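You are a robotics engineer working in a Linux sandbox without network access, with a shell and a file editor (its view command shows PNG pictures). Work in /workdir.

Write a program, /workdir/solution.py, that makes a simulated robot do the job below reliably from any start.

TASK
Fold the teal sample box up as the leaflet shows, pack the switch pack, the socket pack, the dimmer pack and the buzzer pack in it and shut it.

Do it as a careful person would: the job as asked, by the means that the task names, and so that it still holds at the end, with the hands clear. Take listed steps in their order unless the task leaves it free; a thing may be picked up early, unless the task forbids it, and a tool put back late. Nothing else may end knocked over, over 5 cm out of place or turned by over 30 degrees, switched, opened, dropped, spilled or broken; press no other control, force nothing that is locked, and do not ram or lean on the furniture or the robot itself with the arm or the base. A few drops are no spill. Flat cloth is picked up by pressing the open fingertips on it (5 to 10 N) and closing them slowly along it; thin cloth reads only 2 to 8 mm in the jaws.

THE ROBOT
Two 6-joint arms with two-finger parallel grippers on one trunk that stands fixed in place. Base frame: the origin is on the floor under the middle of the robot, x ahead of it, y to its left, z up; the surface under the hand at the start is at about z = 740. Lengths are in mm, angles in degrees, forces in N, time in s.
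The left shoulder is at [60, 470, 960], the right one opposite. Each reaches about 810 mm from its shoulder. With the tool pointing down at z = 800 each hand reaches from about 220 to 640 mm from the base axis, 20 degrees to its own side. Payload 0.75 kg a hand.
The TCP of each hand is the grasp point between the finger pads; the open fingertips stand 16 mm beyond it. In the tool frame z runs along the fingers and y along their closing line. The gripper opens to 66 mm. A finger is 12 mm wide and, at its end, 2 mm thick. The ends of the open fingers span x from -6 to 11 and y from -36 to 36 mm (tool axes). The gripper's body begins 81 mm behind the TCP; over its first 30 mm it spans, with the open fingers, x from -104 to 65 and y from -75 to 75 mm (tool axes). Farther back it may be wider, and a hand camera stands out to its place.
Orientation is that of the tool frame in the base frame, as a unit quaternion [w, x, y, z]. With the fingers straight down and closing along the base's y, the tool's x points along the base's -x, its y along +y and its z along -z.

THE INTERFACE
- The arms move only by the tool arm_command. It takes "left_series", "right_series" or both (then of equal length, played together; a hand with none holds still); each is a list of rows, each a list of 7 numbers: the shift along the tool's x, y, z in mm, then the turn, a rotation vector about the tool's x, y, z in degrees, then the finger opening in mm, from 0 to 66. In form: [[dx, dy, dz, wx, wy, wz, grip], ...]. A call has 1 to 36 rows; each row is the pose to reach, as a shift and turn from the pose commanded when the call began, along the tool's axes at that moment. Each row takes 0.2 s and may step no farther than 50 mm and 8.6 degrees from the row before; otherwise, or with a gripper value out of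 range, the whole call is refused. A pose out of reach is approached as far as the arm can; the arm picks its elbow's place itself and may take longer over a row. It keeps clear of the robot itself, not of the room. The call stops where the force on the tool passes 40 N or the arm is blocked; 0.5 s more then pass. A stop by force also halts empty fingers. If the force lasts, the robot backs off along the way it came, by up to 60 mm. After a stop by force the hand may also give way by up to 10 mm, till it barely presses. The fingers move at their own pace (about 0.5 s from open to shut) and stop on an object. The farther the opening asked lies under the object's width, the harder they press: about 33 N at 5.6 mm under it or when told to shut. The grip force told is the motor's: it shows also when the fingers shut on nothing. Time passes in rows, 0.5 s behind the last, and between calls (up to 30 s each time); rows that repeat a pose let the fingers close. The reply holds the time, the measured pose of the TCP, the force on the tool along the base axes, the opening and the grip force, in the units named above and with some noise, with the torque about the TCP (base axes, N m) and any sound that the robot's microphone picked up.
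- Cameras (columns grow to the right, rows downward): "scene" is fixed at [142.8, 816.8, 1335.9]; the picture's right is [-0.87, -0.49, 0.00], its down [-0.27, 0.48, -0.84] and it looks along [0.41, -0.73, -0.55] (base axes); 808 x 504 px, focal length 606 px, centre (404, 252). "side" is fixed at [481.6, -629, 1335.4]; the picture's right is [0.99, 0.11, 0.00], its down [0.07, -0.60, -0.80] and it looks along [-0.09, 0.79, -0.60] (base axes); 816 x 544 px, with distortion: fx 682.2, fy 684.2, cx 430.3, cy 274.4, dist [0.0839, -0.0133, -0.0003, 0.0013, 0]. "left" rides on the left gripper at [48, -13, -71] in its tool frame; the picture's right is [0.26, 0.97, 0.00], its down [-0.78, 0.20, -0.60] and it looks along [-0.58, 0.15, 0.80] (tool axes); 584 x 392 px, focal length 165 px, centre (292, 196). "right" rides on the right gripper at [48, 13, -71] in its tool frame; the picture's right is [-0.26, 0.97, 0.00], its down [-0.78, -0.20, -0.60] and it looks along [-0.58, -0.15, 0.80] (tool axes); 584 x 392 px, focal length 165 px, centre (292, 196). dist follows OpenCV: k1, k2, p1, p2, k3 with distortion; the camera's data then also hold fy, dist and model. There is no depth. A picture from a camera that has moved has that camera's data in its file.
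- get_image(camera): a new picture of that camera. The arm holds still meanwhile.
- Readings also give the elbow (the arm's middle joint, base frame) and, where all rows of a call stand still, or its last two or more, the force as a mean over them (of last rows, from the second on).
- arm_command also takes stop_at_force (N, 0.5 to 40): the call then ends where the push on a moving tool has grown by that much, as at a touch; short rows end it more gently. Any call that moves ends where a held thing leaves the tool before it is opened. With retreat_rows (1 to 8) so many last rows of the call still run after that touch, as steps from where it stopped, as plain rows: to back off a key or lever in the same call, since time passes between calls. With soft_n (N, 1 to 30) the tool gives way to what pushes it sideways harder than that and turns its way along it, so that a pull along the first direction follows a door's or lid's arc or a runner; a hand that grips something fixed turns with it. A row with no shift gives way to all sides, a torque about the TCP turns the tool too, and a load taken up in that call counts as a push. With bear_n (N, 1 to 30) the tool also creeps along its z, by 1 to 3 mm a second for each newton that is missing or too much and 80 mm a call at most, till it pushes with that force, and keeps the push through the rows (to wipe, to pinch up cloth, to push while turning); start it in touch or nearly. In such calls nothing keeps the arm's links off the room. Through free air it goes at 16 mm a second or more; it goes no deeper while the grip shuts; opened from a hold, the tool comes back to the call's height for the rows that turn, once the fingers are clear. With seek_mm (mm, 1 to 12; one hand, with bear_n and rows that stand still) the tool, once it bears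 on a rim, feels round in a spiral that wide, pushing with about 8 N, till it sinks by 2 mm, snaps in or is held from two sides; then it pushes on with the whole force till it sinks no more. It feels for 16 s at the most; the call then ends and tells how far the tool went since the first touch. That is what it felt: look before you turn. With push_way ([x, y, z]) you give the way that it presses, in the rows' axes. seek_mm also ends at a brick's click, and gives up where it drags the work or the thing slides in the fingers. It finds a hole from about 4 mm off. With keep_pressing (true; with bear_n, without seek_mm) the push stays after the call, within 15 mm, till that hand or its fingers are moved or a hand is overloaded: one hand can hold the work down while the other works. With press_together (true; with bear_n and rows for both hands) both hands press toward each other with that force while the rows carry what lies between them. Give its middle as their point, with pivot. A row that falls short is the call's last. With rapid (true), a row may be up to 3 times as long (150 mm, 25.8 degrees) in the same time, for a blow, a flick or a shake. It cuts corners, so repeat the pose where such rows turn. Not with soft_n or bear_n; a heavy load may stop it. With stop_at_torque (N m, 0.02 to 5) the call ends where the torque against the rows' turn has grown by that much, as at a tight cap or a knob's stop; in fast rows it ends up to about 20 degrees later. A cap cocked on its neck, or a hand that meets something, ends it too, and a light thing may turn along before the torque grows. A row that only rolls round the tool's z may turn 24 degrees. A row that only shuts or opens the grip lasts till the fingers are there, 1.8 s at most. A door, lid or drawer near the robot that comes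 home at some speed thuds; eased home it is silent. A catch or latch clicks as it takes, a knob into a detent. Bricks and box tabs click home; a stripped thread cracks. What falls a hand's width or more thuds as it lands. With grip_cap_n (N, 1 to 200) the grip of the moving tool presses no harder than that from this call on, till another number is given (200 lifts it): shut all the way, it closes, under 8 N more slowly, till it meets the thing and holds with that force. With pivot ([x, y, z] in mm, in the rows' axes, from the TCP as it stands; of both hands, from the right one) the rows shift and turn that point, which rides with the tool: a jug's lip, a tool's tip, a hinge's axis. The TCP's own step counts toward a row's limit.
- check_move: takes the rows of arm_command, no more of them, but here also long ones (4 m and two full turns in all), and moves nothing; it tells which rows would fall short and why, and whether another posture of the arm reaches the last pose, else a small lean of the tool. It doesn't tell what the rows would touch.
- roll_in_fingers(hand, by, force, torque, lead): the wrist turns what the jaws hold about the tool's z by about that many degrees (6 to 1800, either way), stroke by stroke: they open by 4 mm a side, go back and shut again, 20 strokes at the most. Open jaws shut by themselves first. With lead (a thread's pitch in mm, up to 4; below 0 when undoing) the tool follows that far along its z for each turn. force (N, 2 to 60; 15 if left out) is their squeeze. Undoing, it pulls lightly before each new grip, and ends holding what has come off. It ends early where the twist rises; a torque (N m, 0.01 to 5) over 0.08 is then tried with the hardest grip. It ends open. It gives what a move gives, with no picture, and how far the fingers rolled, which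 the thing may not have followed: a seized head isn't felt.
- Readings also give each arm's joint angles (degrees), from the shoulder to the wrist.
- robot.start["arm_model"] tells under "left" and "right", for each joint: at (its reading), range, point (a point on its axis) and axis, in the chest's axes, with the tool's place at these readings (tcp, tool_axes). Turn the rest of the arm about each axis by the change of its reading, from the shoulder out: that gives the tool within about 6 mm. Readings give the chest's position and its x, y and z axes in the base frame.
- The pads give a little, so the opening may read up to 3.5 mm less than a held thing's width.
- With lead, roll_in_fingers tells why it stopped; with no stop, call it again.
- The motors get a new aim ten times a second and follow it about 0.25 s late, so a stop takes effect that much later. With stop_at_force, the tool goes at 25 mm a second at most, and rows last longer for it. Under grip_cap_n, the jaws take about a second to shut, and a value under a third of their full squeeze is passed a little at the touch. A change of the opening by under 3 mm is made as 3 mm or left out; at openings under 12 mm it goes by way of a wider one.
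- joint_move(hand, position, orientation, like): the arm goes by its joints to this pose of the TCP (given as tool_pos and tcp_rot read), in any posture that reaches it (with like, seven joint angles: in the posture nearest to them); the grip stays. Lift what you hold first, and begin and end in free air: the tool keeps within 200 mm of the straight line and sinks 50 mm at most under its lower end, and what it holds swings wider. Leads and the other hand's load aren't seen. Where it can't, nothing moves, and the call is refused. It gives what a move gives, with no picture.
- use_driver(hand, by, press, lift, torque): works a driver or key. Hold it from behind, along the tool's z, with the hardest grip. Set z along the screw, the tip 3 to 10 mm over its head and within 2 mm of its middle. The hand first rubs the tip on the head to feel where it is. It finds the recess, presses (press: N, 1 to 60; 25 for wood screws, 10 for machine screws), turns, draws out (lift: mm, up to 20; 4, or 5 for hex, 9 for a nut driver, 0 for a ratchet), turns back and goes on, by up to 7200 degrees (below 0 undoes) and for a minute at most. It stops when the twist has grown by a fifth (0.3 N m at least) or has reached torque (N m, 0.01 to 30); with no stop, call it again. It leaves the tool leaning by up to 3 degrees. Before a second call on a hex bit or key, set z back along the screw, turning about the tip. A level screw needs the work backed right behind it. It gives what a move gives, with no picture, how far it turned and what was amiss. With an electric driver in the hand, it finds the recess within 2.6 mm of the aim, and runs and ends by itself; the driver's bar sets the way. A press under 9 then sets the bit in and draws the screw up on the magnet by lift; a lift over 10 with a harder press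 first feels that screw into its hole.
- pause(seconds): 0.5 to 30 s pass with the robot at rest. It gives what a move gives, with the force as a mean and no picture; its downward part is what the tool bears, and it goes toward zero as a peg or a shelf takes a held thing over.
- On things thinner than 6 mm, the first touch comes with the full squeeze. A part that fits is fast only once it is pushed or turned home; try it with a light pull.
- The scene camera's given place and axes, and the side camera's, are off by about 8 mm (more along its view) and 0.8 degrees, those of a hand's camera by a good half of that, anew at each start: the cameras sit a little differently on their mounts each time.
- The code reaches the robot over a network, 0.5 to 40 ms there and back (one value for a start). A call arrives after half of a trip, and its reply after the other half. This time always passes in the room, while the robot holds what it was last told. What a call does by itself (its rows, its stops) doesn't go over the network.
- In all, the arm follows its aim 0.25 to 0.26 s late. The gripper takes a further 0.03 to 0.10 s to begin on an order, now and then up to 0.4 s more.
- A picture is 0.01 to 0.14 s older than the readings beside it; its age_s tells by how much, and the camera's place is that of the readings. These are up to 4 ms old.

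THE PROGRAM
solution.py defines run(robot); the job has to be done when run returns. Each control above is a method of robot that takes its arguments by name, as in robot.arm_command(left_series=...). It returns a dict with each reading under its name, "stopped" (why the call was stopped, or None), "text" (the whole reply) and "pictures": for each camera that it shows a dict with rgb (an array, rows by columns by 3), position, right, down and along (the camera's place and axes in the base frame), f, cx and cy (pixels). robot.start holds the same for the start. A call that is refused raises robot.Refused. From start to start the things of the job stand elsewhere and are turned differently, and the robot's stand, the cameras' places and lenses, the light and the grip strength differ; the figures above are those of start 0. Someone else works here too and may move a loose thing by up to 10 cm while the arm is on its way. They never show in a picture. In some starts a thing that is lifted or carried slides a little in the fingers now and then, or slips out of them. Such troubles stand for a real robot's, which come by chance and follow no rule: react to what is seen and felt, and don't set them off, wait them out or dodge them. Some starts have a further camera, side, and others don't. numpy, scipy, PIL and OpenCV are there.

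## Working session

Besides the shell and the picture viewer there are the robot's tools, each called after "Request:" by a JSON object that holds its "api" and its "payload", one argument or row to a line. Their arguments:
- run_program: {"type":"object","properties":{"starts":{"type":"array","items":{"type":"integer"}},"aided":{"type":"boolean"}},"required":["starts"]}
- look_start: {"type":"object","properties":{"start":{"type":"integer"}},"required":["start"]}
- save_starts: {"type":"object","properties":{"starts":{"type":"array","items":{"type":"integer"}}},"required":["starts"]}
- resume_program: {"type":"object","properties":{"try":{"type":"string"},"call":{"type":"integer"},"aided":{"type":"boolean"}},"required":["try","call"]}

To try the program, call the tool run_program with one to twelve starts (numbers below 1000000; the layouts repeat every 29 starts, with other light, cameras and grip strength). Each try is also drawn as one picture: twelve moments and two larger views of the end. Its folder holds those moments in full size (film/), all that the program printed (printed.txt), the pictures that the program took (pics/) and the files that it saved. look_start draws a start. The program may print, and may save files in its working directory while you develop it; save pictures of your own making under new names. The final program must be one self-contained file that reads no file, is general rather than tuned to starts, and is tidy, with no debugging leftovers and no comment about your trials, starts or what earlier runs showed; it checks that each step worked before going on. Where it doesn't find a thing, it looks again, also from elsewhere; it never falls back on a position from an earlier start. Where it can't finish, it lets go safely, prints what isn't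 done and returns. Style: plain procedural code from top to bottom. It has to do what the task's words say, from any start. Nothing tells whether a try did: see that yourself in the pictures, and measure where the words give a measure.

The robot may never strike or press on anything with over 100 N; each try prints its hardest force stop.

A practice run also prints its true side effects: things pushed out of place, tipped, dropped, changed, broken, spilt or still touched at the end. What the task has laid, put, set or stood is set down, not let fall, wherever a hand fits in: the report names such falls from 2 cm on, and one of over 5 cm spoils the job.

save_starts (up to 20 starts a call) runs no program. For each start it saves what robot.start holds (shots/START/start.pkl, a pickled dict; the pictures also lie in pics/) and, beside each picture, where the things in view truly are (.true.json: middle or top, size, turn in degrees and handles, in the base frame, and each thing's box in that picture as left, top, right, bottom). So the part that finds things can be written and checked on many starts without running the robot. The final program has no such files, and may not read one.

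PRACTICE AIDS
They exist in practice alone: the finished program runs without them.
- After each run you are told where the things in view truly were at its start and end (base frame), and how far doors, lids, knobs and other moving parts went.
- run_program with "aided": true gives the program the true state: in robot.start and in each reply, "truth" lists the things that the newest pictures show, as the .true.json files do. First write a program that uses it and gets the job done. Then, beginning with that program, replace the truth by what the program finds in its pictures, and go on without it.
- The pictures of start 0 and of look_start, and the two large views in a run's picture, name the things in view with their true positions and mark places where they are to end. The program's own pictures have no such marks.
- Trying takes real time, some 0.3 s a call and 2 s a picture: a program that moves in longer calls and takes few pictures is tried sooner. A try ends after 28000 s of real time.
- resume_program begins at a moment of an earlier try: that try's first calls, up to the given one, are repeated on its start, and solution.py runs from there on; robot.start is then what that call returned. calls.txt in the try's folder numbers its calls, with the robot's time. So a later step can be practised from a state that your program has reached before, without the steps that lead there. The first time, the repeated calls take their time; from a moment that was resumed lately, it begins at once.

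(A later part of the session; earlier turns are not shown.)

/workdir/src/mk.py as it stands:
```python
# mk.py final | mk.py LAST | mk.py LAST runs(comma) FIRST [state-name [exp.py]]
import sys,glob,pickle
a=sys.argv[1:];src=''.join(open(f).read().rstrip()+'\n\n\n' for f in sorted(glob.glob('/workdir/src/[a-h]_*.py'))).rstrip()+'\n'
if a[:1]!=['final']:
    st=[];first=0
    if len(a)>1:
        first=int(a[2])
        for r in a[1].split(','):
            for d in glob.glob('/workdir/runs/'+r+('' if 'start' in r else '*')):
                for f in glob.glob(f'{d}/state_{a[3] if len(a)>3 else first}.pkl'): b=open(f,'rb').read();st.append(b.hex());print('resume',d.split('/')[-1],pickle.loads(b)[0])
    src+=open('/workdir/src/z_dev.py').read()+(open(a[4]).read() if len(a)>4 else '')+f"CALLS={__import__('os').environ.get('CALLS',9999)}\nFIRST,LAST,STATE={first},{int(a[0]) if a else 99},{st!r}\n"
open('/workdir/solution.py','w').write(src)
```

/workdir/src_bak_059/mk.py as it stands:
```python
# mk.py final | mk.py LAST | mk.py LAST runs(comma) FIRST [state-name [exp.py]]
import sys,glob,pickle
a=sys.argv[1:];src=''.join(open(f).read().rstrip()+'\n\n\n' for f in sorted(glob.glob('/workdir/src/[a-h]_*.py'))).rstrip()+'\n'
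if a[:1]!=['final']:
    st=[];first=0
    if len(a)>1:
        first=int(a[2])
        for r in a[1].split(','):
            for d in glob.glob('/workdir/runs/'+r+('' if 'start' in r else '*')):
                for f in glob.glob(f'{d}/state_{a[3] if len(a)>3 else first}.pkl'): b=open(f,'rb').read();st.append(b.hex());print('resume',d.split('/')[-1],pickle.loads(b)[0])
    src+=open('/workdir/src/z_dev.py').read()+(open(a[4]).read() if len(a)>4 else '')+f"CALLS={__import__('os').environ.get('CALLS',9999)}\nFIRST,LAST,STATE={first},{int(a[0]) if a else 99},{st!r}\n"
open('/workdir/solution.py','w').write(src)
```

```bash
cd /workdir/src; awk '/^def take/,/^def get_behind_lid/' g_skill.py; grep -n "def pack_pose" -A16 e_plan.py; grep -n "def squared" -A8 e_plan.py; grep -n "STANCES\|ON_SIDE\|TABLE_GRIPS\|BOX_GRIPS\|PACK_PLACES" *.py | head -20
```

```text
def take(name, hand, grip):
    """Look at a pack from close by and grip it. False if it does not lie as planned or is not gripped."""
    spot, stance, low = S["packs"][name], stance_of(name), grip_height(name)
    spare = 9 if is_inside(spot) else 12
    rest(OTHER[hand])
    travel(hand, placed_pose(pack_pose(grip, low + 62), spot))
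    direct = look_for_pack(name, hand)
    seen = S["packs"][name] = np.r_[S["packs"][name][:2], spot[2] + wrap(2 * (S["packs"][name][2] - spot[2])) / 2]
    if norm((seen - spot)[:2]) > (20 if direct else 8) or abs(seen[2] - spot[2]) > 20 or (
            stance_of(name)[0] is not stance[0] or stance_of(name)[1] != stance[1]):
        return False
    if not direct:
        travel(hand, placed_pose(pack_pose(grip, low + 62), seen))
    go(hand, [placed_pose(pack_pose(grip, low + height, spare), seen) for height in (40, 26)], grip_cap_n=12)
    settle(hand)
    go(hand, [placed_pose(pack_pose(grip, low, spare), seen)])
    reached = norm(tip_of(measured(hand)) - tip_of(wanted(hand))) < 6
    if reached:
        seen = S["packs"][name] = seen + (grip[0] - squared(grip)[0]) * EZ
        grip = squared(grip)
        go(hand, [placed_pose(pack_pose(grip, low, -15), seen)], hold=4, touching=True)
    if reached and holds_pack(hand, grip):
        return True
    go(hand, [placed_pose(pack_pose(grip, low + height, spare), seen) for height in (0, 0, 0, 62)])
    return False


def holds_pack(hand, grip):
    return abs(width(hand) - pack_width(squared(grip))) < 5


def move_pack(hand, grip, spot, height):
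    """Bring a gripped pack over a spot, through free air. False if it slips out of the fingers."""
    for _ in range(2):
        if not holds_pack(hand, grip) or travel(hand, placed_pose(pack_pose(grip, height, -15), spot), carrying=True):
            break
    return holds_pack(hand, grip)


def set_down(hand, grip, spot, height):
    """Lower a gripped pack and let it go. False, with the pack raised again, if it meets something on the way."""
    pose = placed_pose(pack_pose(grip, height, -15), spot)
    go(hand, [shifted(pose, 7 * EZ)], carrying=True, touching=True)
    if holds_pack(hand, grip) and measured(hand)[0][2] > pose[0][2] + 17:
        go(hand, [shifted(pose, 66 * EZ)], carrying=True)
        return False
    go(hand, [pose], push=-3 * EZ, step=4, carrying=True)
    if not holds_pack(hand, grip):
        return False
    go(hand, [placed_pose(pack_pose(grip, height, 8), spot)], hold=2, touching=True)
    go(hand, [placed_pose(pack_pose(grip, height + up, 8), spot) for up in (25, 68)])
    return True


def carry(name, hand, grip, goal):
    """Take a pack to a spot on the table or in the box, and see where it is then. Whether it was set down there."""
    if not take(name, hand, grip):
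        return False
    (size, floor), low, tipped, into = stance_of(name), grip_height(name), is_tipped(name), is_inside(goal)
    grip, landing, start, place = squared(grip), squared(grip, tipped), S["packs"].pop(name), on_floor(goal)
    height = (low - floor + 12) * cos(52) if tipped else low - floor + CARD * into
    p, R, _ = pack_pose(grip, low - floor)
    S[hand]["cargo"] = (grid((-.5, 0, .5), (-.5, 0, .5), (0, 1)) * size - p) @ R
    go(hand, [placed_pose(pack_pose(grip, low + (62 if is_inside(start) else 14), -15), start)], carrying=True)
    done = move_pack(hand, landing, goal, height + (66 if into else 14))
    if done and into:
        spot = S["box"]
        glance_at_box(hand)
        goal, done = np.r_[placed(place * [1, 1, 0], S["box"])[:2], place[2] + S["box"][2]], apart(spot, S["box"]) < 25
        if done:
            go(hand, [placed_pose(pack_pose(landing, height + 54, -15), goal)], carrying=True)
            settle(hand, 1.5)
    done = done and set_down(hand, landing, goal, height)
    returned = not done and move_pack(hand, grip, start, low + 66) and set_down(hand, grip, start, low)
    S[hand]["cargo"] = np.zeros((0, 3))
    S["packs"][name] = np.array(goal) if done else start if returned else np.r_[tip_of(measured(hand))[:2], 0]
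    if not (done or returned):
        go(hand, [shifted(wanted(hand), max(TABLE + 105 - tip_of(wanted(hand))[2], 1) * EZ, 66)])
    if done and not (into or tipped or floor > CARD):
        S["stance"].pop(name, None)
    else:
        S["stance"][name] = STANCES[0]
        look_for_pack(name, hand)
    return done


def put_aside(name, avoided):
    """Move a pack out of the way of these points."""
    for _ in range(6):
        spots = free_spots(name, avoided)
        price = norm((spots - S["packs"][name])[:, :2]) / 40 + (260 - norm((spots - S["box"])[:, :2])).clip(0, 99) / 10
        move = best_carry(name, spots, grips_for(name), price)
        if move is None:
            break
        if carry(name, *move):
            return
    raise GiveUp(f"the {name} is in the way and cannot be moved")


def slide_box(struck, legs):
    """Slide the box by a wall along these legs, after clearing the packs from its way."""
    let_up()
    for name in struck:
        put_aside(name, placed_at_each(card_points(S["angles"])[::2], np.concatenate(legs)[::2]).reshape(-1, 3))
    for leg in legs:
        hand, way = wall_grip(leg)
        rest(OTHER[hand])
        if not come_to(hand, wall_pose(way, 36, 65)):
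            return
        go(hand, [on_box(wall_pose(way, 36, 50))])
        if pinch(hand, wall_pose(way, 36), 12, 25):
            go(hand, [placed_pose(wall_pose(way), spot) for spot in leg[1:]], step=16, turn=4.5, touching=True)
            tip, R, _ = measured(hand)
            yaw = log_rot(R @ wall_pose(way)[1].T)[2]
            S["box"] = np.r_[(tip - rot(2, yaw) @ wall_pose(way)[0])[:2], yaw]
        go(hand, [on_box(wall_pose(way, 30, height)) for height in (0, 0, 0, 45, 75)])
        see_box(hand)


def make_room(steps, needed=1):
    """Slide the box, if it has a wall to be taken by, till the first so many of these steps have room."""
    for least in (ROOMY - 3, ENOUGH, ENOUGH, ENOUGH):
        if roomy_steps(steps[:needed], S["box"], least)[0] == needed:
            return
        route = max(S["angles"][name] for name in SIDES) > 65 and not S["angles"]["floor"] > 10 and better_spot(steps)
        if not route or apart(route[1][-1][-1], S["box"]) < 8:
            return
        slide_box(*route)


def plan_for(step):
    """The hand, its way and the other hand's way for a step. Packs that are in the way are put aside."""
    if S["plan"] is None or S["plan"][0] != step or apart(S["plan"][1], S["box"]) > 20:
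        make_room(WORK[WORK.index(step):WORK.index("roll") + 1] or WORK[WORK.index(step):])
        for _ in range(4):
            way = best_way(step, S["box"], S["packs"])
            tight = way or best_way(step, S["box"], (), 0)
            if tight is None:
                raise GiveUp(f"no hand reaches the box for the {step}")
            balls = stroke_balls(step, *tight[2:])
            gaps = {name: (pack_distance(balls, name) - RADII[:balls.shape[1]]).min() for name in S["packs"]}
            if way or min(gaps.values(), default=0) >= 0:
                break
            let_up()
            put_aside(min(gaps, key=gaps.get), balls.reshape(-1, 3))
        S["plan"] = step, S["box"], tight[2:]
    hand, way, helper = S["plan"][2]
    if S["holding"] != (OTHER[hand], helper):
        let_up()
    if helper is None:
        rest(OTHER[hand])
    return hand, way, helper


def hold_down(hand, way, pose_at, force):
    """Let a hand press the box on the table; pose_at gives its pose at a height. False if the box has been moved."""
    if S["holding"] != (hand, way):
        if not come_to(hand, pose_at(75)):
            return False
        go(hand, [on_box(pose_at(60)), on_box(pose_at(5))])
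        settle(hand, 1.5)
    if not np.any(S[hand]["load"]):
        go(hand, [on_box(pose_at(1))], push=-force * EZ)
    S["holding"] = hand, way
    return True


def make_way(hand, helper_pose):
    """Send the working hand away if it is where the helping hand has to go."""
    if not is_holding(OTHER[hand]):
        poses = stacked([on_box(helper_pose), on_box(shifted(helper_pose, 75 * EZ))])
        if ball_gap(arm_balls(OTHER[hand], *poses), arm_balls(hand, *wanted(hand))) < 15:
            rest(hand)


# ---------------------------------------------------------------- folding

# For each lever-folded panel: how far a stroke goes, the rest angle wanted and the least one.
LEVERED = {"left side": (136, 81, 72), "right side": (136, 81, 72), "inner wall": (112, 50, 42),
           "left wing": (172, 94, 90), "right wing": (172, 94, 90), "flap": (110, 56, 50)}


def lever(name, hand, way, start, end):
    """One stroke: a fingertip pins the card beside the crease while the other lifts the panel's edge over it."""
    inset, rows = lever_stroke(name, start, end)
    out = rot(2, S["box"][2]) @ PANELS[name][2]
    hard = rows[-1][0] > 95 or (name == "inner wall" and start >= 12)

    def pose(height, tilt, opening, squeeze=0, back=0):
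        return on_box(lever_pose(name, way, inset + back, height, tilt, opening, squeeze))

    _, tilt, gap = rows[0]
    edge, span = LENGTH[name] * sin(start), min(66, gap + 5) if start < 12 else 66
    spare = min(60 - LENGTH[name] * cos(start) - 1.5 * sin(start) - inset, 0)
    go(hand, [pose(edge + 14, tilt, span, back=spare * (start > 20))], grip_cap_n=14 if hard else 8, step=35)
    if start > 20:
        settle(hand, 1.5)
        go(hand, [pose(edge - 8, tilt, span, back=spare)])
    for _ in range(3):
        go(hand, [pose(7, tilt, span)], hold=1)
        settle(hand)
        go(hand, [pose(4, tilt, span, back=0.5)], push=-10 * EZ)
        go(hand, [pose(4, tilt, gap, 5)], push=-10 * EZ - 2 * out, hold=2)
        if start >= 8 or -4 < width(hand) - gap < 2.5:
            break
        go(hand, [pose(8, tilt, width(hand))])
        tilt += 0.7 * np.sign(width(hand) - gap)
    rows = rows[:0:-4][::-1]
    go(hand, [pose(4, *row[1:], 4) for row in rows], push=-(16 if hard else 14) * EZ - 3 * out)
    reached = atan(measured(hand)[1][:, 2] @ out, -measured(hand)[1][2, 2]), width(hand)
    rows = [row for row in rows if row[1] < reached[0] + 4 and row[2] > reached[1] - 8] or rows[:1]
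    back = [row for row in rows[::-2] if row[0] > 0.55 * rows[-1][0] + 3] or rows[-1:]
    go(hand, [pose(4, *row[1:]) for row in back], push=-8 * EZ)
    angle, tilt, gap = back[-1]
    wide = min(66, gap + 10)
    go(hand, [pose(8, tilt, gap, -2), pose(9, tilt, wide), pose(9 + 10 * cos(tilt), tilt, wide, back=10 * sin(tilt)),
              pose(LENGTH[name] * sin(angle) + 12, 0, 66), pose(145 if name == "flap" else 90, 0, 66)])
    return rows[-1][0]


def is_raised(name):
    """Whether this is a part of the lid, and the lid does not lie on the table."""
    return name in LID_PARTS and S["angles"]["back wall"] - S["angles"]["floor"] > 12


def fold_panel(name):
    """Lever a panel over, stroke by stroke, till it rests far enough up."""
    (end, goal, least), idle = LEVERED[name], 0
    for _ in range(12):
        start = S["angles"][name]
        if start >= goal or ((idle > 1 or is_raised(name)) and start >= least) or idle > 3:
            break
        if is_raised(name):
            tip_tray("tip down", (42,))
        hand, way, _ = plan_for(name)
        if not come_to(hand, lever_pose(name, way, lever_stroke(name, start, end)[0], 90, 0, 66)) or is_raised(name):
            continue
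        start = max(S["angles"][name], 0)
        expected = max(start, rest_after(lever(name, hand, way, start, min(end, 135) if start < 55 else end)))
        S["angles"][name] = (start + expected) / 2
        see_box(hand, {name: max(6, (expected - start) / 3)})
        idle += S["angles"][name] < start + 1.5
    if S["angles"][name] < least:
        raise GiveUp(f"the {name} does not stay up")


def fold_sides():
    ways = {name: best_way(name, S["box"], (), 0) for name in SIDES}
    for name in sorted(SIDES, key=lambda name: -ways[name][1] if ways[name] and ways[name][1] < ROOMY else (
            -ROOMY if ways[name] else 99)):
        fold_panel(name)


def fold_ear(name):
    """Pinch an ear and turn it far enough in that it rests square to its side."""
    side, goal = PANELS[name][0], 86 if "back" in name else 83
    for attempt in range(6):
        if S["angles"][name] >= goal - 2 * attempt + 2:
            return
        hand, way, helper = plan_for(name)
        make_way(hand, press_pose(helper))
        if not hold_down(OTHER[hand], helper, lambda height: press_pose(helper, height), 14):
            continue
        if not come_to(hand, ear_pose(name, way, S["angles"][name], 36, 65)):
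            continue
        start, leaning = S["angles"][name], PANELS[side][2] * 27 / np.tan(np.radians(S["angles"][side]))
        go(hand, [on_box(shifted(ear_pose(name, way, start, 36, 45), leaning))])
        angle = start
        if pinch(hand, shifted(ear_pose(name, way, start, 36), leaning), 5, 30):
            turned = go(hand, [on_box(ear_pose(name, way, a)) for a in np.arange(start, 173, 6)], hold=1, touching=True)
            angle = 88 if turned else np.clip(ear_angle(name, hand, way), start, 88)
            if ear_angle(name, hand, way) < 130:
                S["plan"] = None
                S["shunned"].add(helper)
            go(hand, [on_box(ear_pose(name, way, a)) for a in np.linspace(ear_angle(name, hand, way), angle, 12)],
               touching=True)
        go(hand, [on_box(ear_pose(name, way, angle, *row)) for row in ((12, 0), (20, 0), (22, 45), (36, 70))])
        S["angles"][name] = angle * 0.95 if S["plan"] else (start + angle) / 2
        see_box(hand, {name: 8})
    raise GiveUp(f"the {name} does not stay in")


def ear_angle(name, hand, way):
    """How far the hand that pinches an ear has turned it."""
    angles = np.arange(0, 175, 2)
    return angles[np.argmin([norm(log_rot(on_box(ear_pose(name, way, a))[1] @ measured(hand)[1].T)) for a in angles])]


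def lift_front(hand, way):
    """Get the outer fingertip under the root of the inner wall, and crease the front wall by lifting that."""
    inward, poses = rot(2, S["box"][2]) @ EY, [on_box(lift_pose(way, *point)) for point in LIFT]
    go(hand, [shifted(poses[0], 55 * EZ), poses[0]], grip_cap_n=30)
    settle(hand, 1.2)
    go(hand, poses[1:2], touching=True)
    go(hand, poses[1:2], push=4 * inward, hold=1)
    go(hand, poses[2:5], push=5 * inward + 1.5 * EZ, step=5)
    go(hand, poses[5:], push=2 * inward, step=10, hold=1)
    go(hand, [on_box(lift_pose(way, *point)) for point in ((-88, 41), (-105, 37), (-128, 34), (-132, 90))], step=10)


def roll_over(hand, way):
    """Stand the front wall up, and take the inner wall over the ears and down inside. The push it takes, or None."""
    go(hand, [on_box(roll_pose(way, *row)) for row in STAND_UP[:2]], grip_cap_n=30)
    settle(hand, 1.5)
    go(hand, [on_box(roll_pose(way, *row)) for row in STAND_UP[2:]], touching=True, step=12)
    for attempt in range(3):
        down = [on_box(shifted(roll_pose(way, *row), -2 * attempt * EY)) for row in ROLL_DOWN]
        push = bear(hand, down, 11 + 3 * attempt)
        if push is not None:
            return push
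        go(hand, [shifted(down[0], 8 * EZ)], touching=True)
    return None


def squeeze_shut(hand, way, push):
    """Squeeze the inner wall to the front wall till its tabs stand over their slots. Whether they do."""
    for height in (28, 23, 18):
        go(hand, [on_box(front_pose(way, -65.5, height, 0))], push=push - 2 * EZ, hold=9, grip_cap_n=200)
        if width(hand) < 9.8:
            return width(hand) > 5
        go(hand, [on_box(front_pose(way, -63.5, height - 5, 0, width(hand) + 4))], push=push - 3 * EZ, hold=2)
    return False


def press_top(hand, top):
    """Press on the top of the rolled wall. False if the fingertips go down beside it."""
    go(hand, [top], step=4, touching=True)
    for force in (7, 14, 21):
        if tip_of(measured(hand))[2] < TABLE + 45 or not go(hand, [top], push=-force * EZ, hold=1):
            break
    return tip_of(measured(hand))[2] > TABLE + 45


def seat_tabs(hand, way):
    """While one hand holds the rolled wall together, the other presses on its top till the tabs click home."""
    other, helper = OTHER[hand], best_way("seat", S["box"], (), -6, (hand, way))
    if helper is None:
        return
    go(hand, [measured(hand)[:2] + (0,)], push=-11 * EZ, grip_cap_n=15)
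    let_up()
    S["holding"] = hand, way
    S["angles"].update(ROLLED, **{"wall top": 60, "inner wall": 120})
    travel(other, on_box(seat_pose(helper[4], 30)))
    for aside in (0, -4, 4, -8, 8):
        aside += unplaced(tip_of(measured(hand)), S["box"])[1] + 66
        above, top = (on_box(seat_pose(helper[4], height, aside)) for height in (8, -3))
        go(other, [above])
        settle(other, 1.2)
        on_top = press_top(other, top)
        if on_top:
            go(hand, [measured(hand)[:2] + (opening,) for opening in (12, 12, 12, 16, 16)], push=-3 * EZ)
            go(other, [top], push=-20 * EZ, hold=2)
        go(other, [shifted(above, 3 * EZ)])
        if on_top or S["clicks"]:
            break
    go(other, [shifted(above, 30 * EZ), shifted(above, 30 * EZ - 50 * above[1][:, 2])])
    rest(other)
    S["holding"] = None


def roll_front():
    """Stand the front wall up, roll the inner wall over the ears and seat its tabs."""
    for _ in range(9):
        if S["angles"]["front wall"] < 8:
            fold_panel("inner wall")
        hand, way, helper = plan_for("roll")
        make_way(hand, press_pose(helper))
        if not hold_down(OTHER[hand], helper, lambda height: press_pose(helper, height), 16):
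            continue
        if not come_to(hand, lift_pose(way, -168, 85)):
            continue
        if S["angles"]["front wall"] < 25:
            lift_front(hand, way)
            see_box(hand, {"front wall": 8}, [{"front wall": angle} for angle in (0, 28, 44)])
            continue
        S["clicks"] = 0
        push = roll_over(hand, way)
        if push is not None and squeeze_shut(hand, way, push):
            seat_tabs(hand, way)
        p, R, _ = measured(hand)
        go(hand, [(p, R, S[hand]["opening"])], touching=True)
        go(hand, [(p + height * EZ, R, 56) for height in (0, 0, 0, 0, 0, 40, 75)])
        if S["clicks"]:
            S["angles"].update(ROLLED)
        see_box(hand, guesses=[ROLLED] + [{**dict.fromkeys(SIDES, 81), **dict(zip(FRONT, angles))} for angles in (
            (52, 32, 70), (50, 10, 58), (15, 5, 65)) if not S["clicks"]])
        if S["clicks"] and S["angles"]["front wall"] > 80:
            S["angles"].update(ROLLED)
            S["locked"] = tuple(ROLLED)
            S["shunned"].update(way for way in choices(EARS[0])[1][0] if way[0][1] < 100)
            return
    raise GiveUp("the front wall's tabs do not click home")


def press_tabs_home():
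    """Handling the tray by its front wall eases the tabs: press them home, or roll the wall again if it has opened."""
    for aside in (0, 0, -4, 4):
        hand, way, _ = plan_for("press")
        if come_to(hand, seat_pose(way, 40)):
            go(hand, [on_box(seat_pose(way, 8, aside))])
            settle(hand, 1.2)
            pressed = press_top(hand, on_box(seat_pose(way, -3, aside)))
            go(hand, [on_box(seat_pose(way, height, aside)) for height in (10, 50)])
            if pressed:
                return
    S["locked"] = ()
    see_box(hand, guesses=[{}, {**dict.fromkeys(SIDES, 82), **dict(zip(FRONT, (52, 40, 70)))}])
    if S["angles"]["front wall"] < 80:
        roll_front()


def tip_tray(step, angles):
    """Take the tray by its front wall, and tip it about the back wall's crease through these angles."""
    for _ in range(4):
        hand, way, _ = plan_for(step)
        if not come_to(hand, tip_up_pose(way, S["angles"]["floor"], 34, 70)):
            continue
        start = S["angles"]["floor"]
        go(hand, [on_box(tip_up_pose(way, start, 34, 50))])
        held = pinch(hand, tip_up_pose(way, start, 34), 11, 200)
        if held:
            for end in angles:
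                arc = np.linspace(start, end, int(abs(end - start) / 4) + 2)[1:]
                go(hand, [on_box(shifted(tip_up_pose(way, a), -3 * EZ * (end > start))) for a in arc], touching=True)
                start = end
        go(hand, [on_box(tip_up_pose(way, start, 34, height)) for height in (0, 0, 0, 45, 75)])
        back = max(S["angles"]["back wall"], 33 * held)
        see_box(hand, guesses=[{"floor": 0, "back wall": back}] + [
            {"floor": a, "back wall": a} for a in (26, 34, 42) if start > 0])
        if held:
            return
    raise GiveUp("the tray cannot be tipped")


def fold_back_wall():
    """Crease the back wall by tipping the tray up, and leave the tray tipped so that the lid lies on the table."""
    see_box(min(HANDS, key=at_rest), dict.fromkeys(EARS[2:], 8))
    for name in EARS[2:]:
        if S["angles"][name] < 81:
            fold_ear(name)
    make_room(["tip up", *LID_PARTS, "tip down"], 5)
    tip_tray("tip up", (96, 38 if roomy_steps(LID_PARTS, S["box"], ENOUGH)[0] else 0))
    if S["angles"]["back wall"] < 20:
        raise GiveUp("the back wall does not stay up")


def fold_lid_parts():
    for k, name in enumerate(LID_PARTS):
        if not roomy_steps([name], S["box"], ENOUGH)[0]:
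            if S["angles"]["floor"] > 5:
                tip_tray("tip down", (0,))
            make_room(["tip down", *LID_PARTS[k:]], 2)
        fold_panel(name)
    if S["angles"]["floor"] > 5:
        tip_tray("tip down", (0,))
    press_tabs_home()


# ---------------------------------------------------------------- packing and shutting

def next_move(name):
    """The (hand, grip, goal) that takes a pack into the box, or else to a spot from where that can be done."""
    places = free_places()
    if not len(places):
        raise GiveUp(f"the box has no room left for the {name}")
    reach = {hand: grip_scores(hand, BOX_GRIPS, places, name) > 0 for hand in HANDS}
    move = not is_tipped(name) and best_carry(name, places, BOX_GRIPS, 4 * sum(reach[hand].any(1) for hand in HANDS))
    if move:
        return move
    spots = free_spots(name)
    onward = np.max([np.where(reach[hand].any(0), grip_scores(hand, BOX_GRIPS, spots, name), -99).max(1)
                     for hand in HANDS], 0)
    good = (onward > 14) | is_tipped(name) | is_inside(S["packs"][name])
    return best_carry(name, spots[good], grips_for(name), -onward[good].clip(0))


def open_the_way(name):
    """Give a hand room to take a pack, and slide the box to where that hand reaches into it."""
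    for hand in HANDS:
        if pick_scores(hand, grips_for(name), name).max() > 0:
            make_room(["pack by the " + hand])
            return
    spot = S["packs"][name]
    for other in [other for other in S["packs"] if other != name and norm((S["packs"][other] - spot)[:2]) < 130][:1]:
        put_aside(other, placed(grid((-60, 60), (-60, 60), [15]), spot))


def pack_in(name):
    """Put a pack in the box, and see that it lies flat in its place. One that has fallen is taken up again."""
    if not S["packed"]:
        make_room(["pack", "lid"], 2)
    for attempt in range(12):
        move = next_move(name)
        done = move and carry(name, *move)
        spot, (size, floor) = S["packs"][name], stance_of(name)
        in_place = done and size is PACK and norm((spot - move[2])[:2]) < 9
        if is_inside(spot) and floor + size[2] < 46 and (in_place or not move or attempt > 6):
            S["packed"][name] = on_floor(S["packs"].pop(name))
            return
        if not move:
            open_the_way(name)
    raise GiveUp(f"the {name} cannot be brought into the box")


def swing_start():
    """The angles of the back wall and the lid, and the place on the lid, at which its swing begins."""
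    back, lid = S["angles"]["back wall"] - 9, np.clip(S["angles"]["lid"] - 5, 0, 45)
    return back, lid, 110 if lid < 15 else max(22, (42 - 50 * sin(back)) / sin(back + lid))


def get_behind_lid(hand, way, helper):
c_model.py:8:PACK_PLACES = grid((34.5, -34.5), (34, -18), [0])  # clear of the flap's way behind the front wall
c_model.py:10:ON_SIDE, ON_END = PACK[[0, 2, 1]], PACK[[2, 1, 0]]
c_model.py:11:STANCES = [(PACK, CARD), (ON_SIDE, CARD), (ON_END, CARD), (PACK, 17), (PACK, 33), (ON_SIDE, 33), (PACK, 52)]
e_plan.py:13:BOX_GRIPS = list(itertools.product((0, 180), (0, 10, -10, 18, -18)))
e_plan.py:15:TABLE_GRIPS = list(itertools.product((0, 90, 180, 270), (0, 15, -15, 30, -30, 42, -42))) + list(
e_plan.py:112:        working = strokes(BOX_GRIPS, lambda way: [shifted(pack_pose(way, height), place) for place in PACK_PLACES
e_plan.py:325:        return TABLE_GRIPS
e_plan.py:326:    return list(itertools.product((0, 180) if stance_of(name)[0] is ON_SIDE else (90, 270), (1, -1, 12, -12, 25, -25)))
e_plan.py:350:    for place in PACK_PLACES:
f_find.py:78:    found = find_pack(view, name, STANCES) if name in S["stance"] else find_pack(view, name)
f_find.py:148:    S["stance"][name] = STANCES[0]
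g_skill.py:107:        S["stance"][name] = STANCES[0]
g_skill.py:491:    reach = {hand: grip_scores(hand, BOX_GRIPS, places, name) > 0 for hand in HANDS}
g_skill.py:492:    move = not is_tipped(name) and best_carry(name, places, BOX_GRIPS, 4 * sum(reach[hand].any(1) for hand in HANDS))
g_skill.py:496:    onward = np.max([np.where(reach[hand].any(0), grip_scores(hand, BOX_GRIPS, spots, name), -99).max(1)
```

```bash
cd /workdir/src; grep -n "^def squared" -A32 c_model.py; sed -n 1,40p e_plan.py; ls ../runs/061_start8 ../runs/061_start8/film; tail -8 ../runs/061_start8/log.txt | cut -c1-200
```

```text
229:def squared(way, tipped=False):
230-    """The grip on a pack once the jaws have turned it square; a tipped pack is leant over till it would lie down."""
231-    return 90 * round(way[0] / 90), way[1] - 52 * np.sign(way[1]) * tipped
232-
233-
234-def pack_width(way):
235-    return PACK[round(way[0] / 90) % 2] + abs(way[0] - squared(way)[0]) * 0.6
236-
237-
238-def pack_pose(way, height=0, spare=12):
239-    """A grip on a pack, in the pack's frame; turn 0 and 180 take it by its length."""
240-    turn, lean = way
241-    R = rot(2, turn + 90) @ rot(1, lean) @ DOWN
242-    point = (height + 12) * EZ + 8 * sin(lean) * (rot(2, turn + 90) @ -EX)
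243-    return aim(point, R[:, 2], R[:, 1], pack_width(way) + spare)
# ---------------------------------------------------------------- choosing hands, grips and places

ROOMY, ENOUGH = 9, 3  # the room wanted when a place is chosen, and that needed to go ahead
SIDES = ["left side", "right side"]
EARS = ["left front ear", "right front ear", "left back ear", "right back ear"]
FRONT = ["front wall", "wall top", "inner wall"]
ROLLED = {**dict(zip(FRONT, (89.6, 84, 95))), **dict.fromkeys(SIDES, 89), **dict.fromkeys(EARS[:2], 89.6)}
SHUT = {"back wall": 88.5, "lid": 90, "flap": 88, **dict.fromkeys(EARS[2:], 89)}
LID_PARTS = ["left wing", "right wing", "flap"]
BOX_SPOTS = grid(range(320, 501, 15), range(-40, 301, 20), range(-30, 61, 15))
REST = {hand: (np.array([300.0, 340 * SIDE[hand], 990]), DOWN, 66) for hand in HANDS}
PACK_SPOTS = grid(range(270, 671, 25), range(-380, 421, 25), range(0, 360, 30))
BOX_GRIPS = list(itertools.product((0, 180), (0, 10, -10, 18, -18)))
STRADDLES = list(itertools.product((1, -1), (0, 22, -22, 44, -44), (0, 10, -10, 20, -20)))
TABLE_GRIPS = list(itertools.product((0, 90, 180, 270), (0, 15, -15, 30, -30, 42, -42))) + list(
    itertools.product((0, 72, 90, 108, 180, 252, 270, 288), (50, -50)))


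def leaflet_distance(points):
    """The distance from the leaflet, whose face leans back."""
    if S["leaflet"] is None:
        return np.full(points.shape[:-1], 999.0)
    width, length, lean = LEAFLET
    own = unplaced(points, S["leaflet"]) @ rot(1, lean)
    return np.max([-own[..., 0], own[..., 0] - 200, np.abs(own[..., 1]) - width / 2, own[..., 2] - length], 0)


def stance_of(name):
    return S["stance"].get(name, (PACK, 0))


def is_tipped(name):
    return stance_of(name)[0] is not PACK


def pack_distance(points, name):
    size, floor = stance_of(name)
    return cuboid_distance(unplaced(points, S["packs"][name]), (floor + size[2] / 2) * EZ, size / 2)


../runs/061_start8:
calls.txt
film
film.png
log.txt
obs.pkl
pics
printed.txt
solution.py

../runs/061_start8/film:
00_0s.png
01_47s.png
02_94s.png
03_136s.png
04_192s.png
05_266s.png
06_411s.png
07_571s.png
08_742s.png
09_871s.png
10_1018s.png
11_1171s.png
733 t1162  best_carry dimmer pack None 0.0s
733 t1162  best_carry dimmer pack None 0.0s
733 t1162  best_carry dimmer pack None 0.0s
733 t1162  best_carry dimmer pack None 0.0s
733 t1162  best_carry dimmer pack None 0.0s
733 t1162  best_carry dimmer pack None 0.0s
733 t1162  free_path left (16, 0) 0.0s
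734 t1170 travel:1398 l +[-93 236 234] -[-93 170 234] e1.4 w65.9 F13 |  
```

View /workdir/runs/061_start8/film/11_1171s.png

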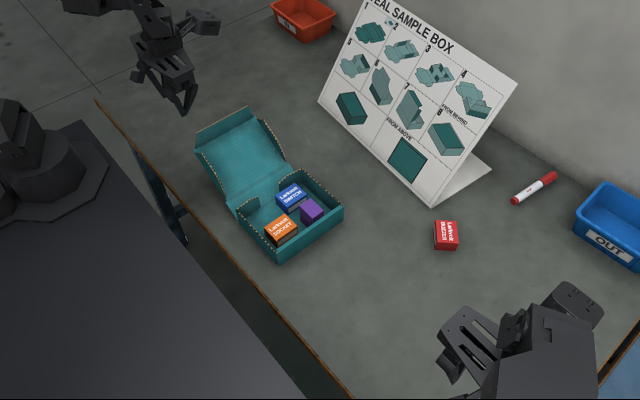

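```bash
cd /workdir/src; rm -rf ../src_bak_061; cp -r ../src ../src_bak_061; python3 mk.py 13; wc -l ../solution.py; tail -30 z_dev.py
```

```text
2381 ../solution.py
_lfp=look_for_pack
def look_for_pack(name,hand=None):
    r=_lfp(name,hand);t=tangles()[0].get(name);sz,fl=stance_of(name)
    log(' found',name[:3],r,f0(S['packs'][name]),f"h{sz[2]:.0f}+{fl:.0f}",t and f"true {f0(t['centre'])} y{t['yaw']:.0f} t{t['tilt']}",*(['in',f0(on_floor(S['packs'][name]))] if is_inside(S['packs'][name]) else []));return r
def mark(i): pickle.dump((D['n'],{k:v for k,v in S.items() if k not in('robot','rooms','reply')}|{'reply':{k:v for k,v in S['reply'].items() if k!='pictures'},'rooms':{}}),open(f'state_{i}.pkl','wb'))
def marking(name):
    fn=globals()[name]
    def w(*a,**k):
        D[name]=D.get(name,0)+1;mark(name+str(D[name]));return fn(*a,**k)
    globals()[name]=w
for _n in ('lift_front','roll_over','squeeze_shut','seat_tabs','swing_lid','press_lid'): marking(_n)
def marked(i,text,action):
    def w(*a):
        if i: mark(i)
        log('STEP',i,text);action(*a)
        print(f"{i}:{D['n']}/{S['reply'].get('time_s',0):.0f}s",end=' ')
    return w
STEPS=[(t,marked(i,t,f),a) for i,(t,f,a) in enumerate(STEPS)]
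_run=run
def run(robot):
    global STEPS
    STEPS=STEPS[FIRST:LAST+1]
    if STATE:
        D['n'],s=min((pickle.loads(bytes.fromhex(x)) for x in STATE),key=lambda x:sum(norm(np.subtract(x[1]['reply'][h+'_tool_pos'],robot.start[h+'_tool_pos'])) for h in HANDS));S.update({'stance':{},'packed':{}},**s)
    if 'experiment' in globals(): STEPS=[('experiment',experiment,())]
    try: _run(Proxy(robot))
    except Exception as e: log(traceback.format_exc());print('CRASH',repr(e)[:100],[(f.name,f.lineno) for f in traceback.extract_tb(e.__traceback__)[-3:]])
    print(f"cpu {time.process_time()-D['t0']:.0f}",' '.join(f'{SHORT[n]}={a:.0f}' for n,a in tangles()[1].items()))
    for o in D['obs']: o['view']['rgb']=cv2.imencode('.png',o['view']['rgb'])[1];o['view']['clear']=cv2.imencode('.png',o['view']['clear'])[1]
    pickle.dump(D['obs'],open('obs.pkl','wb'))
```

Request:
{"api": "run_program", "payload": {
  "starts": [1,10,11,12,14,15,18,20,21,24,26,27],
  "aided": true
}}

```text
start 1: the program ran to its end; ended at 877 s after 508 calls; force stops 1, the hardest at 40 N; side effects: none; picture: runs/062_start1/film.png
truly, at the start (base frame, mm): teal sample box middle [368.0, 171.0, 741.0], turned -19.0 degrees; switch pack middle [454.0, -152.0, 755.0], turned -85.0 degrees; teal sample box inside top [368.0, 172.0, 743.0], turned -19.0 degrees; socket pack middle [346.0, -218.0, 755.0], turned -96.0 degrees; dimmer pack middle [400.0, -311.0, 755.0], turned -65.0 degrees; buzzer pack middle [342.0, -131.0, 755.0], turned -145.0 degrees; teal sample box inner wall middle [318.0, 28.0, 741.0], turned to -0.0 degrees (shut 90.0, open 0.0); teal sample box wall top middle [327.0, 55.0, 741.0], turned to -0.0 degrees (shut 90.0, open 0.0); teal sample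 box front wall middle [337.0, 82.0, 741.0], turned to -0.0 degrees (shut 90.0, open 0.0); teal sample box left front ear middle [233.0, 117.0, 741.0], turned to -0.0 degrees (shut 90.0, open 0.0); teal sample box right front ear middle [439.0, 45.0, 741.0], turned to -0.0 degrees (shut 90.0, open 0.0); teal sample box left side middle [265.0, 207.0, 741.0], turned to -0.0 degrees (shut 90.0, open 0.0); teal sample box right side middle [471.0, 134.0, 741.0], turned to -0.0 degrees (shut 90.0, open 0.0); teal sample box back wall middle [399.0, 260.0, 741.0], turned to -0.0 degrees (shut 90.0, open 0.0); teal sample box left back ear middle [296.0, 295.0, 741.0], turned to 0.0 degrees (shut 90.0, open 0.0); teal sample box right back ear middle [501.0, 223.0, 741.0], turned to 0.0 degrees (shut 90.0, open 0.0)
truly, at the end (base frame, mm): teal sample box middle [360.0, 84.0, 780.0], turned -17.0 degrees; switch pack middle [454.0, -152.0, 755.0], turned -85.0 degrees; teal sample box inside top [361.0, 86.0, 781.0], turned -17.0 degrees; socket pack middle [346.0, -218.0, 755.0], turned -96.0 degrees; dimmer pack middle [400.0, -311.0, 755.0], turned -65.0 degrees; buzzer pack middle [272.0, -155.0, 755.0], turned -150.0 degrees; teal sample box left lid wing middle [316.0, 279.0, 742.0], turned to 0.1 degrees (shut 90.0, open 0.0); teal sample box lid flap middle [433.0, 329.0, 742.0], turned to 0.1 degrees (shut 90.0, open 0.0); teal sample box lid middle [409.0, 248.0, 742.0], turned to -0.0 degrees (shut 90.0, open 0.0); teal sample box left back ear middle [326.0, 166.0, 764.0], turned to 89.1 degrees (shut 90.0, open 0.0); teal sample box left side middle [284.0, 121.0, 801.0], turned to 89.9 degrees (shut 90.0, open 0.0); teal sample box wall top middle [353.0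, 59.0, 860.0], turned to 77.8 degrees (shut 90.0, open 0.0); teal sample box back wall middle [384.0, 163.0, 742.0], turned to 34.3 degrees (shut 90.0, open 0.0); teal sample box left front ear middle [296.0, 61.0, 838.0], turned to 89.6 degrees (shut 90.0, open 0.0); teal sample box inner wall middle [350.0, 49.0, 838.0], turned to 101.2 degrees (shut 90.0, open 0.0); teal sample box right back ear middle [434.0, 135.0, 763.0], turned to 85.5 degrees (shut 90.0, open 0.0)
truly, parts that move: teal sample box inner wall turns from 90 (shut) to 0 (open) degrees: -0 at the start, -0 to 138.8 on the way, 101.2 at the end; teal sample box wall top turns from 90 (shut) to 0 (open) degrees: -0 at the start, -0.3 to 83.6 on the way, 77.8 at the end; teal sample box front wall turns from 90 (shut) to 0 (open) degrees: -0 at the start, -9.3 to 90.7 on the way, 89.6 at the end; teal sample box left front ear turns from 90 (shut) to 0 (open) degrees: -0 at the start, -10.7 to 151.8 on the way, 89.6 at the end; teal sample box right front ear turns from 90 (shut) to 0 (open) degrees: -0 at the start, -17 to 160.6 on the way, 89.6 at the end; teal sample box left side turns from 90 (shut) to 0 (open) degrees: -0 at the start, -0 to 139.9 on the way, 89.9 at the end; teal sample box right side turns from 90 (shut) to 0 (open) degrees: -0 at the start, -0 to 142.8 on the way, 90 at the end; teal sample box back wall turns from 90 (shut) to 0 (open) degrees: -0 at the start, -1.3 to 90.6 on the way, 34.3 at the end
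0:28/83s 1:174/291s 2:199/344s 3:221/387s 4:244/442s 5:254/470s 6:422/717s 7:438/747s Stopped: the left wing does not stay up. Not done: fold the lid's wings and flap; put the switch pack in; put the socket pack in; put the dimmer pack in; put the buzzer pack in; shut the lid.
cpu 64 LS=90 LF=90 LB=89 RB=86 WT=78 IW=101 BW=34 LID=-0 LW=0 FL=0

start 10: the program ran to its end; ended at 1261 s after 792 calls; force stops 3, the hardest at 40 N; side effects: none; picture: runs/062_start10/film.png
truly, at the start (base frame, mm): teal sample box middle [442.0, 204.0, 741.0], turned 2.0 degrees; switch pack middle [366.0, -226.0, 755.0], turned -60.0 degrees; teal sample box inside top [442.0, 205.0, 743.0], turned 2.0 degrees; socket pack middle [544.0, -164.0, 755.0], turned -43.0 degrees; dimmer pack middle [375.0, -101.0, 755.0], turned 14.0 degrees; buzzer pack middle [626.0, -233.0, 755.0], turned 63.0 degrees; teal sample box left front ear middle [336.0, 106.0, 741.0], turned to -0.0 degrees (shut 90.0, open 0.0); teal sample box left side middle [333.0, 201.0, 741.0], turned to -0.0 degrees (shut 90.0, open 0.0); teal sample box wall top middle [446.0, 81.0, 741.0], turned to -0.0 degrees (shut 90.0, open 0.0); teal sample box front wall middle [445.0, 109.0, 741.0], turned to -0.0 degrees (shut 90.0, open 0.0); teal sample box inner wall middle [446.0, 53.0, 741.0], turned to -0.0 degrees (shut 90.0, open 0.0); teal sample box left back ear middle [331.0, 294.0, 741.0], turned to 0.0 degrees (shut 90.0, open 0.0); teal sample box back wall middle [440.0, 298.0, 741.0], turned to -0.0 degrees (shut 90.0, open 0.0); teal sample box right front ear middle [554.0, 112.0, 741.0], turned to -0.0 degrees (shut 90.0, open 0.0); teal sample box right side middle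 [552.0, 206.0, 741.0], turned to -0.0 degrees (shut 90.0, open 0.0)
truly, at the end (base frame, mm): teal sample box middle [388.0, 129.0, 741.0], turned -2.0 degrees; switch pack middle [350.0, 111.0, 758.0], turned 178.0 degrees; teal sample box inside top [389.0, 131.0, 743.0], turned -2.0 degrees; socket pack middle [424.0, 163.0, 758.0], turned -2.0 degrees; dimmer pack middle [355.0, 168.0, 758.0], turned -2.0 degrees; buzzer pack middle [419.0, 112.0, 758.0], turned 178.0 degrees; teal sample box left back ear middle [335.0, 197.0, 767.0], turned to 89.4 degrees (shut 90.0, open 0.0); teal sample box back wall middle [391.0, 199.0, 767.0], turned to 87.5 degrees (shut 90.0, open 0.0); teal sample box lid middle [389.0, 136.0, 792.0], turned to 92.3 degrees (shut 90.0, open 0.0); teal sample box left lid wing middle [310.0, 136.0, 773.0], turned to 92.0 degrees (shut 90.0, open 0.0); teal sample box right back ear middle [447.0, 193.0, 767.0], turned to 89.4 degrees (shut 90.0, open 0.0); teal sample box left side middle [304.0, 132.0, 767.0], turned to 89.2 degrees (shut 90.0, open 0.0); teal sample box right lid wing middle [466.0, 130.0, 773.0], turned to 97.4 degrees (shut 90.0, open 0.0); teal sample box wall top middle [386.0, 63.0, 792.0], turned to 89.1 degrees (shut 90.0, open 0.0); teal sample box right side middle [473.0, 126.0, 767.0], turned to 89.3 degrees (shut 90.0, open 0.0); teal sample box left front ear middle [331.0, 65.0, 767.0], turned to 89.6 degrees (shut 90.0, open 0.0)
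truly, parts that move: teal sample box left front ear turns from 90 (shut) to 0 (open) degrees: -0 at the start, -8.4 to 150.7 on the way, 89.6 at the end; teal sample box left side turns from 90 (shut) to 0 (open) degrees: -0 at the start, -0 to 139.1 on the way, 89.2 at the end; teal sample box wall top turns from 90 (shut) to 0 (open) degrees: -0 at the start, -0.2 to 90.3 on the way, 89.1 at the end; teal sample box front wall turns from 90 (shut) to 0 (open) degrees: -0 at the start, -13 to 91.5 on the way, 89.4 at the end; teal sample box inner wall turns from 90 (shut) to 0 (open) degrees: -0 at the start, -0 to 121.4 on the way, 90.1 at the end; teal sample box left back ear turns from 90 (shut) to 0 (open) degrees: 0 at the start, -8.4 to 154.3 on the way, 89.4 at the end; teal sample box back wall turns from 90 (shut) to 0 (open) degrees: -0 at the start, -1 to 90.5 on the way, 87.5 at the end; teal sample box right front ear turns from 90 (shut) to 0 (open) degrees: -0 at the start, -18.4 to 148.9 on the way, 89.6 at the end
0:26/76s 1:212/328s 2:241/389s 3:270/450s 4:289/499s 5:300/528s 6:435/736s 7:460/781s 8:615/996s 9:660/1060s 10:694/1109s 11:728/1155s 12:762/1204s 13:790/1254s cpu 76 LS=89 RS=89 LF=90 LB=89 RB=89 WT=89 BW=88 LID=92 LW=92 RW=97

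start 11: the program ran to its end; ended at 743 s after 450 calls; force stops 3, the hardest at 40 N; side effects: none; picture: runs/062_start11/film.png
truly, at the start (base frame, mm): teal sample box middle [396.0, 187.0, 741.0], turned -44.0 degrees; switch pack middle [486.0, -136.0, 755.0], turned 10.0 degrees; teal sample box inside top [397.0, 188.0, 743.0], turned -44.0 degrees; socket pack middle [633.0, -119.0, 755.0], turned -146.0 degrees; dimmer pack middle [498.0, -38.0, 755.0], turned 129.0 degrees; buzzer pack middle [382.0, -122.0, 755.0], turned 162.0 degrees; teal sample box front wall middle [331.0, 118.0, 741.0], turned to -0.0 degrees (shut 90.0, open 0.0); teal sample box left front ear middle [251.0, 193.0, 741.0], turned to -0.0 degrees (shut 90.0, open 0.0); teal sample box wall top middle [311.0, 98.0, 741.0], turned to -0.0 degrees (shut 90.0, open 0.0); teal sample box right front ear middle [409.0, 43.0, 741.0], turned to -0.0 degrees (shut 90.0, open 0.0); teal sample box inner wall middle [292.0, 78.0, 741.0], turned to -0.0 degrees (shut 90.0, open 0.0); teal sample box left side middle [317.0, 262.0, 741.0], turned to -0.0 degrees (shut 90.0, open 0.0); teal sample box right side middle [475.0, 111.0, 741.0], turned to -0.0 degrees (shut 90.0, open 0.0); teal sample box back wall middle [461.0, 255.0, 741.0], turned to -0.0 degrees (shut 90.0, open 0.0); teal sample box left back ear middle [382.0, 330.0, 741.0], turned to 0.0 degrees (shut 90.0, open 0.0); teal sample box right back ear middle [539.0, 179.0, 741.0], turned to 0.0 degrees (shut 90.0, open 0.0)
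truly, at the end (base frame, mm): teal sample box middle [347.0, 101.0, 742.0], turned -10.0 degrees; switch pack middle [486.0, -136.0, 755.0], turned 10.0 degrees; teal sample box inside top [347.0, 102.0, 743.0], turned -10.0 degrees; socket pack middle [633.0, -119.0, 755.0], turned -146.0 degrees; dimmer pack middle [498.0, -38.0, 755.0], turned 129.0 degrees; buzzer pack middle [382.0, -122.0, 755.0], turned 162.0 degrees; teal sample box left lid wing middle [283.0, 301.0, 742.0], turned to 0.3 degrees (shut 90.0, open 0.0); teal sample box lid flap middle [394.0, 364.0, 742.0], turned to 0.2 degrees (shut 90.0, open 0.0); teal sample box lid middle [379.0, 281.0, 742.0], turned to -0.3 degrees (shut 90.0, open 0.0); teal sample box left back ear middle [299.0, 177.0, 771.0], turned to 88.3 degrees (shut 90.0, open 0.0); teal sample box back wall middle [364.0, 194.0, 742.0], turned to 0.2 degrees (shut 90.0, open 0.0); teal sample box right back ear middle [419.0, 156.0, 771.0], turned to 86.6 degrees (shut 90.0, open 0.0); teal sample box right lid wing middle [476.0, 267.0, 742.0], turned to 0.9 degrees (shut 90.0, open 0.0); teal sample box left side middle [260.0, 116.0, 766.0], turned to 80.4 degrees (shut 90.0, open 0.0); teal sample box right side middle [434.0, 85.0, 766.0], turned to 79.7 degrees (shut 90.0, open 0.0); teal sample box left front ear middle [276.0, 44.0, 771.0], turned to 85.1 degrees (shut 90.0, open 0.0)
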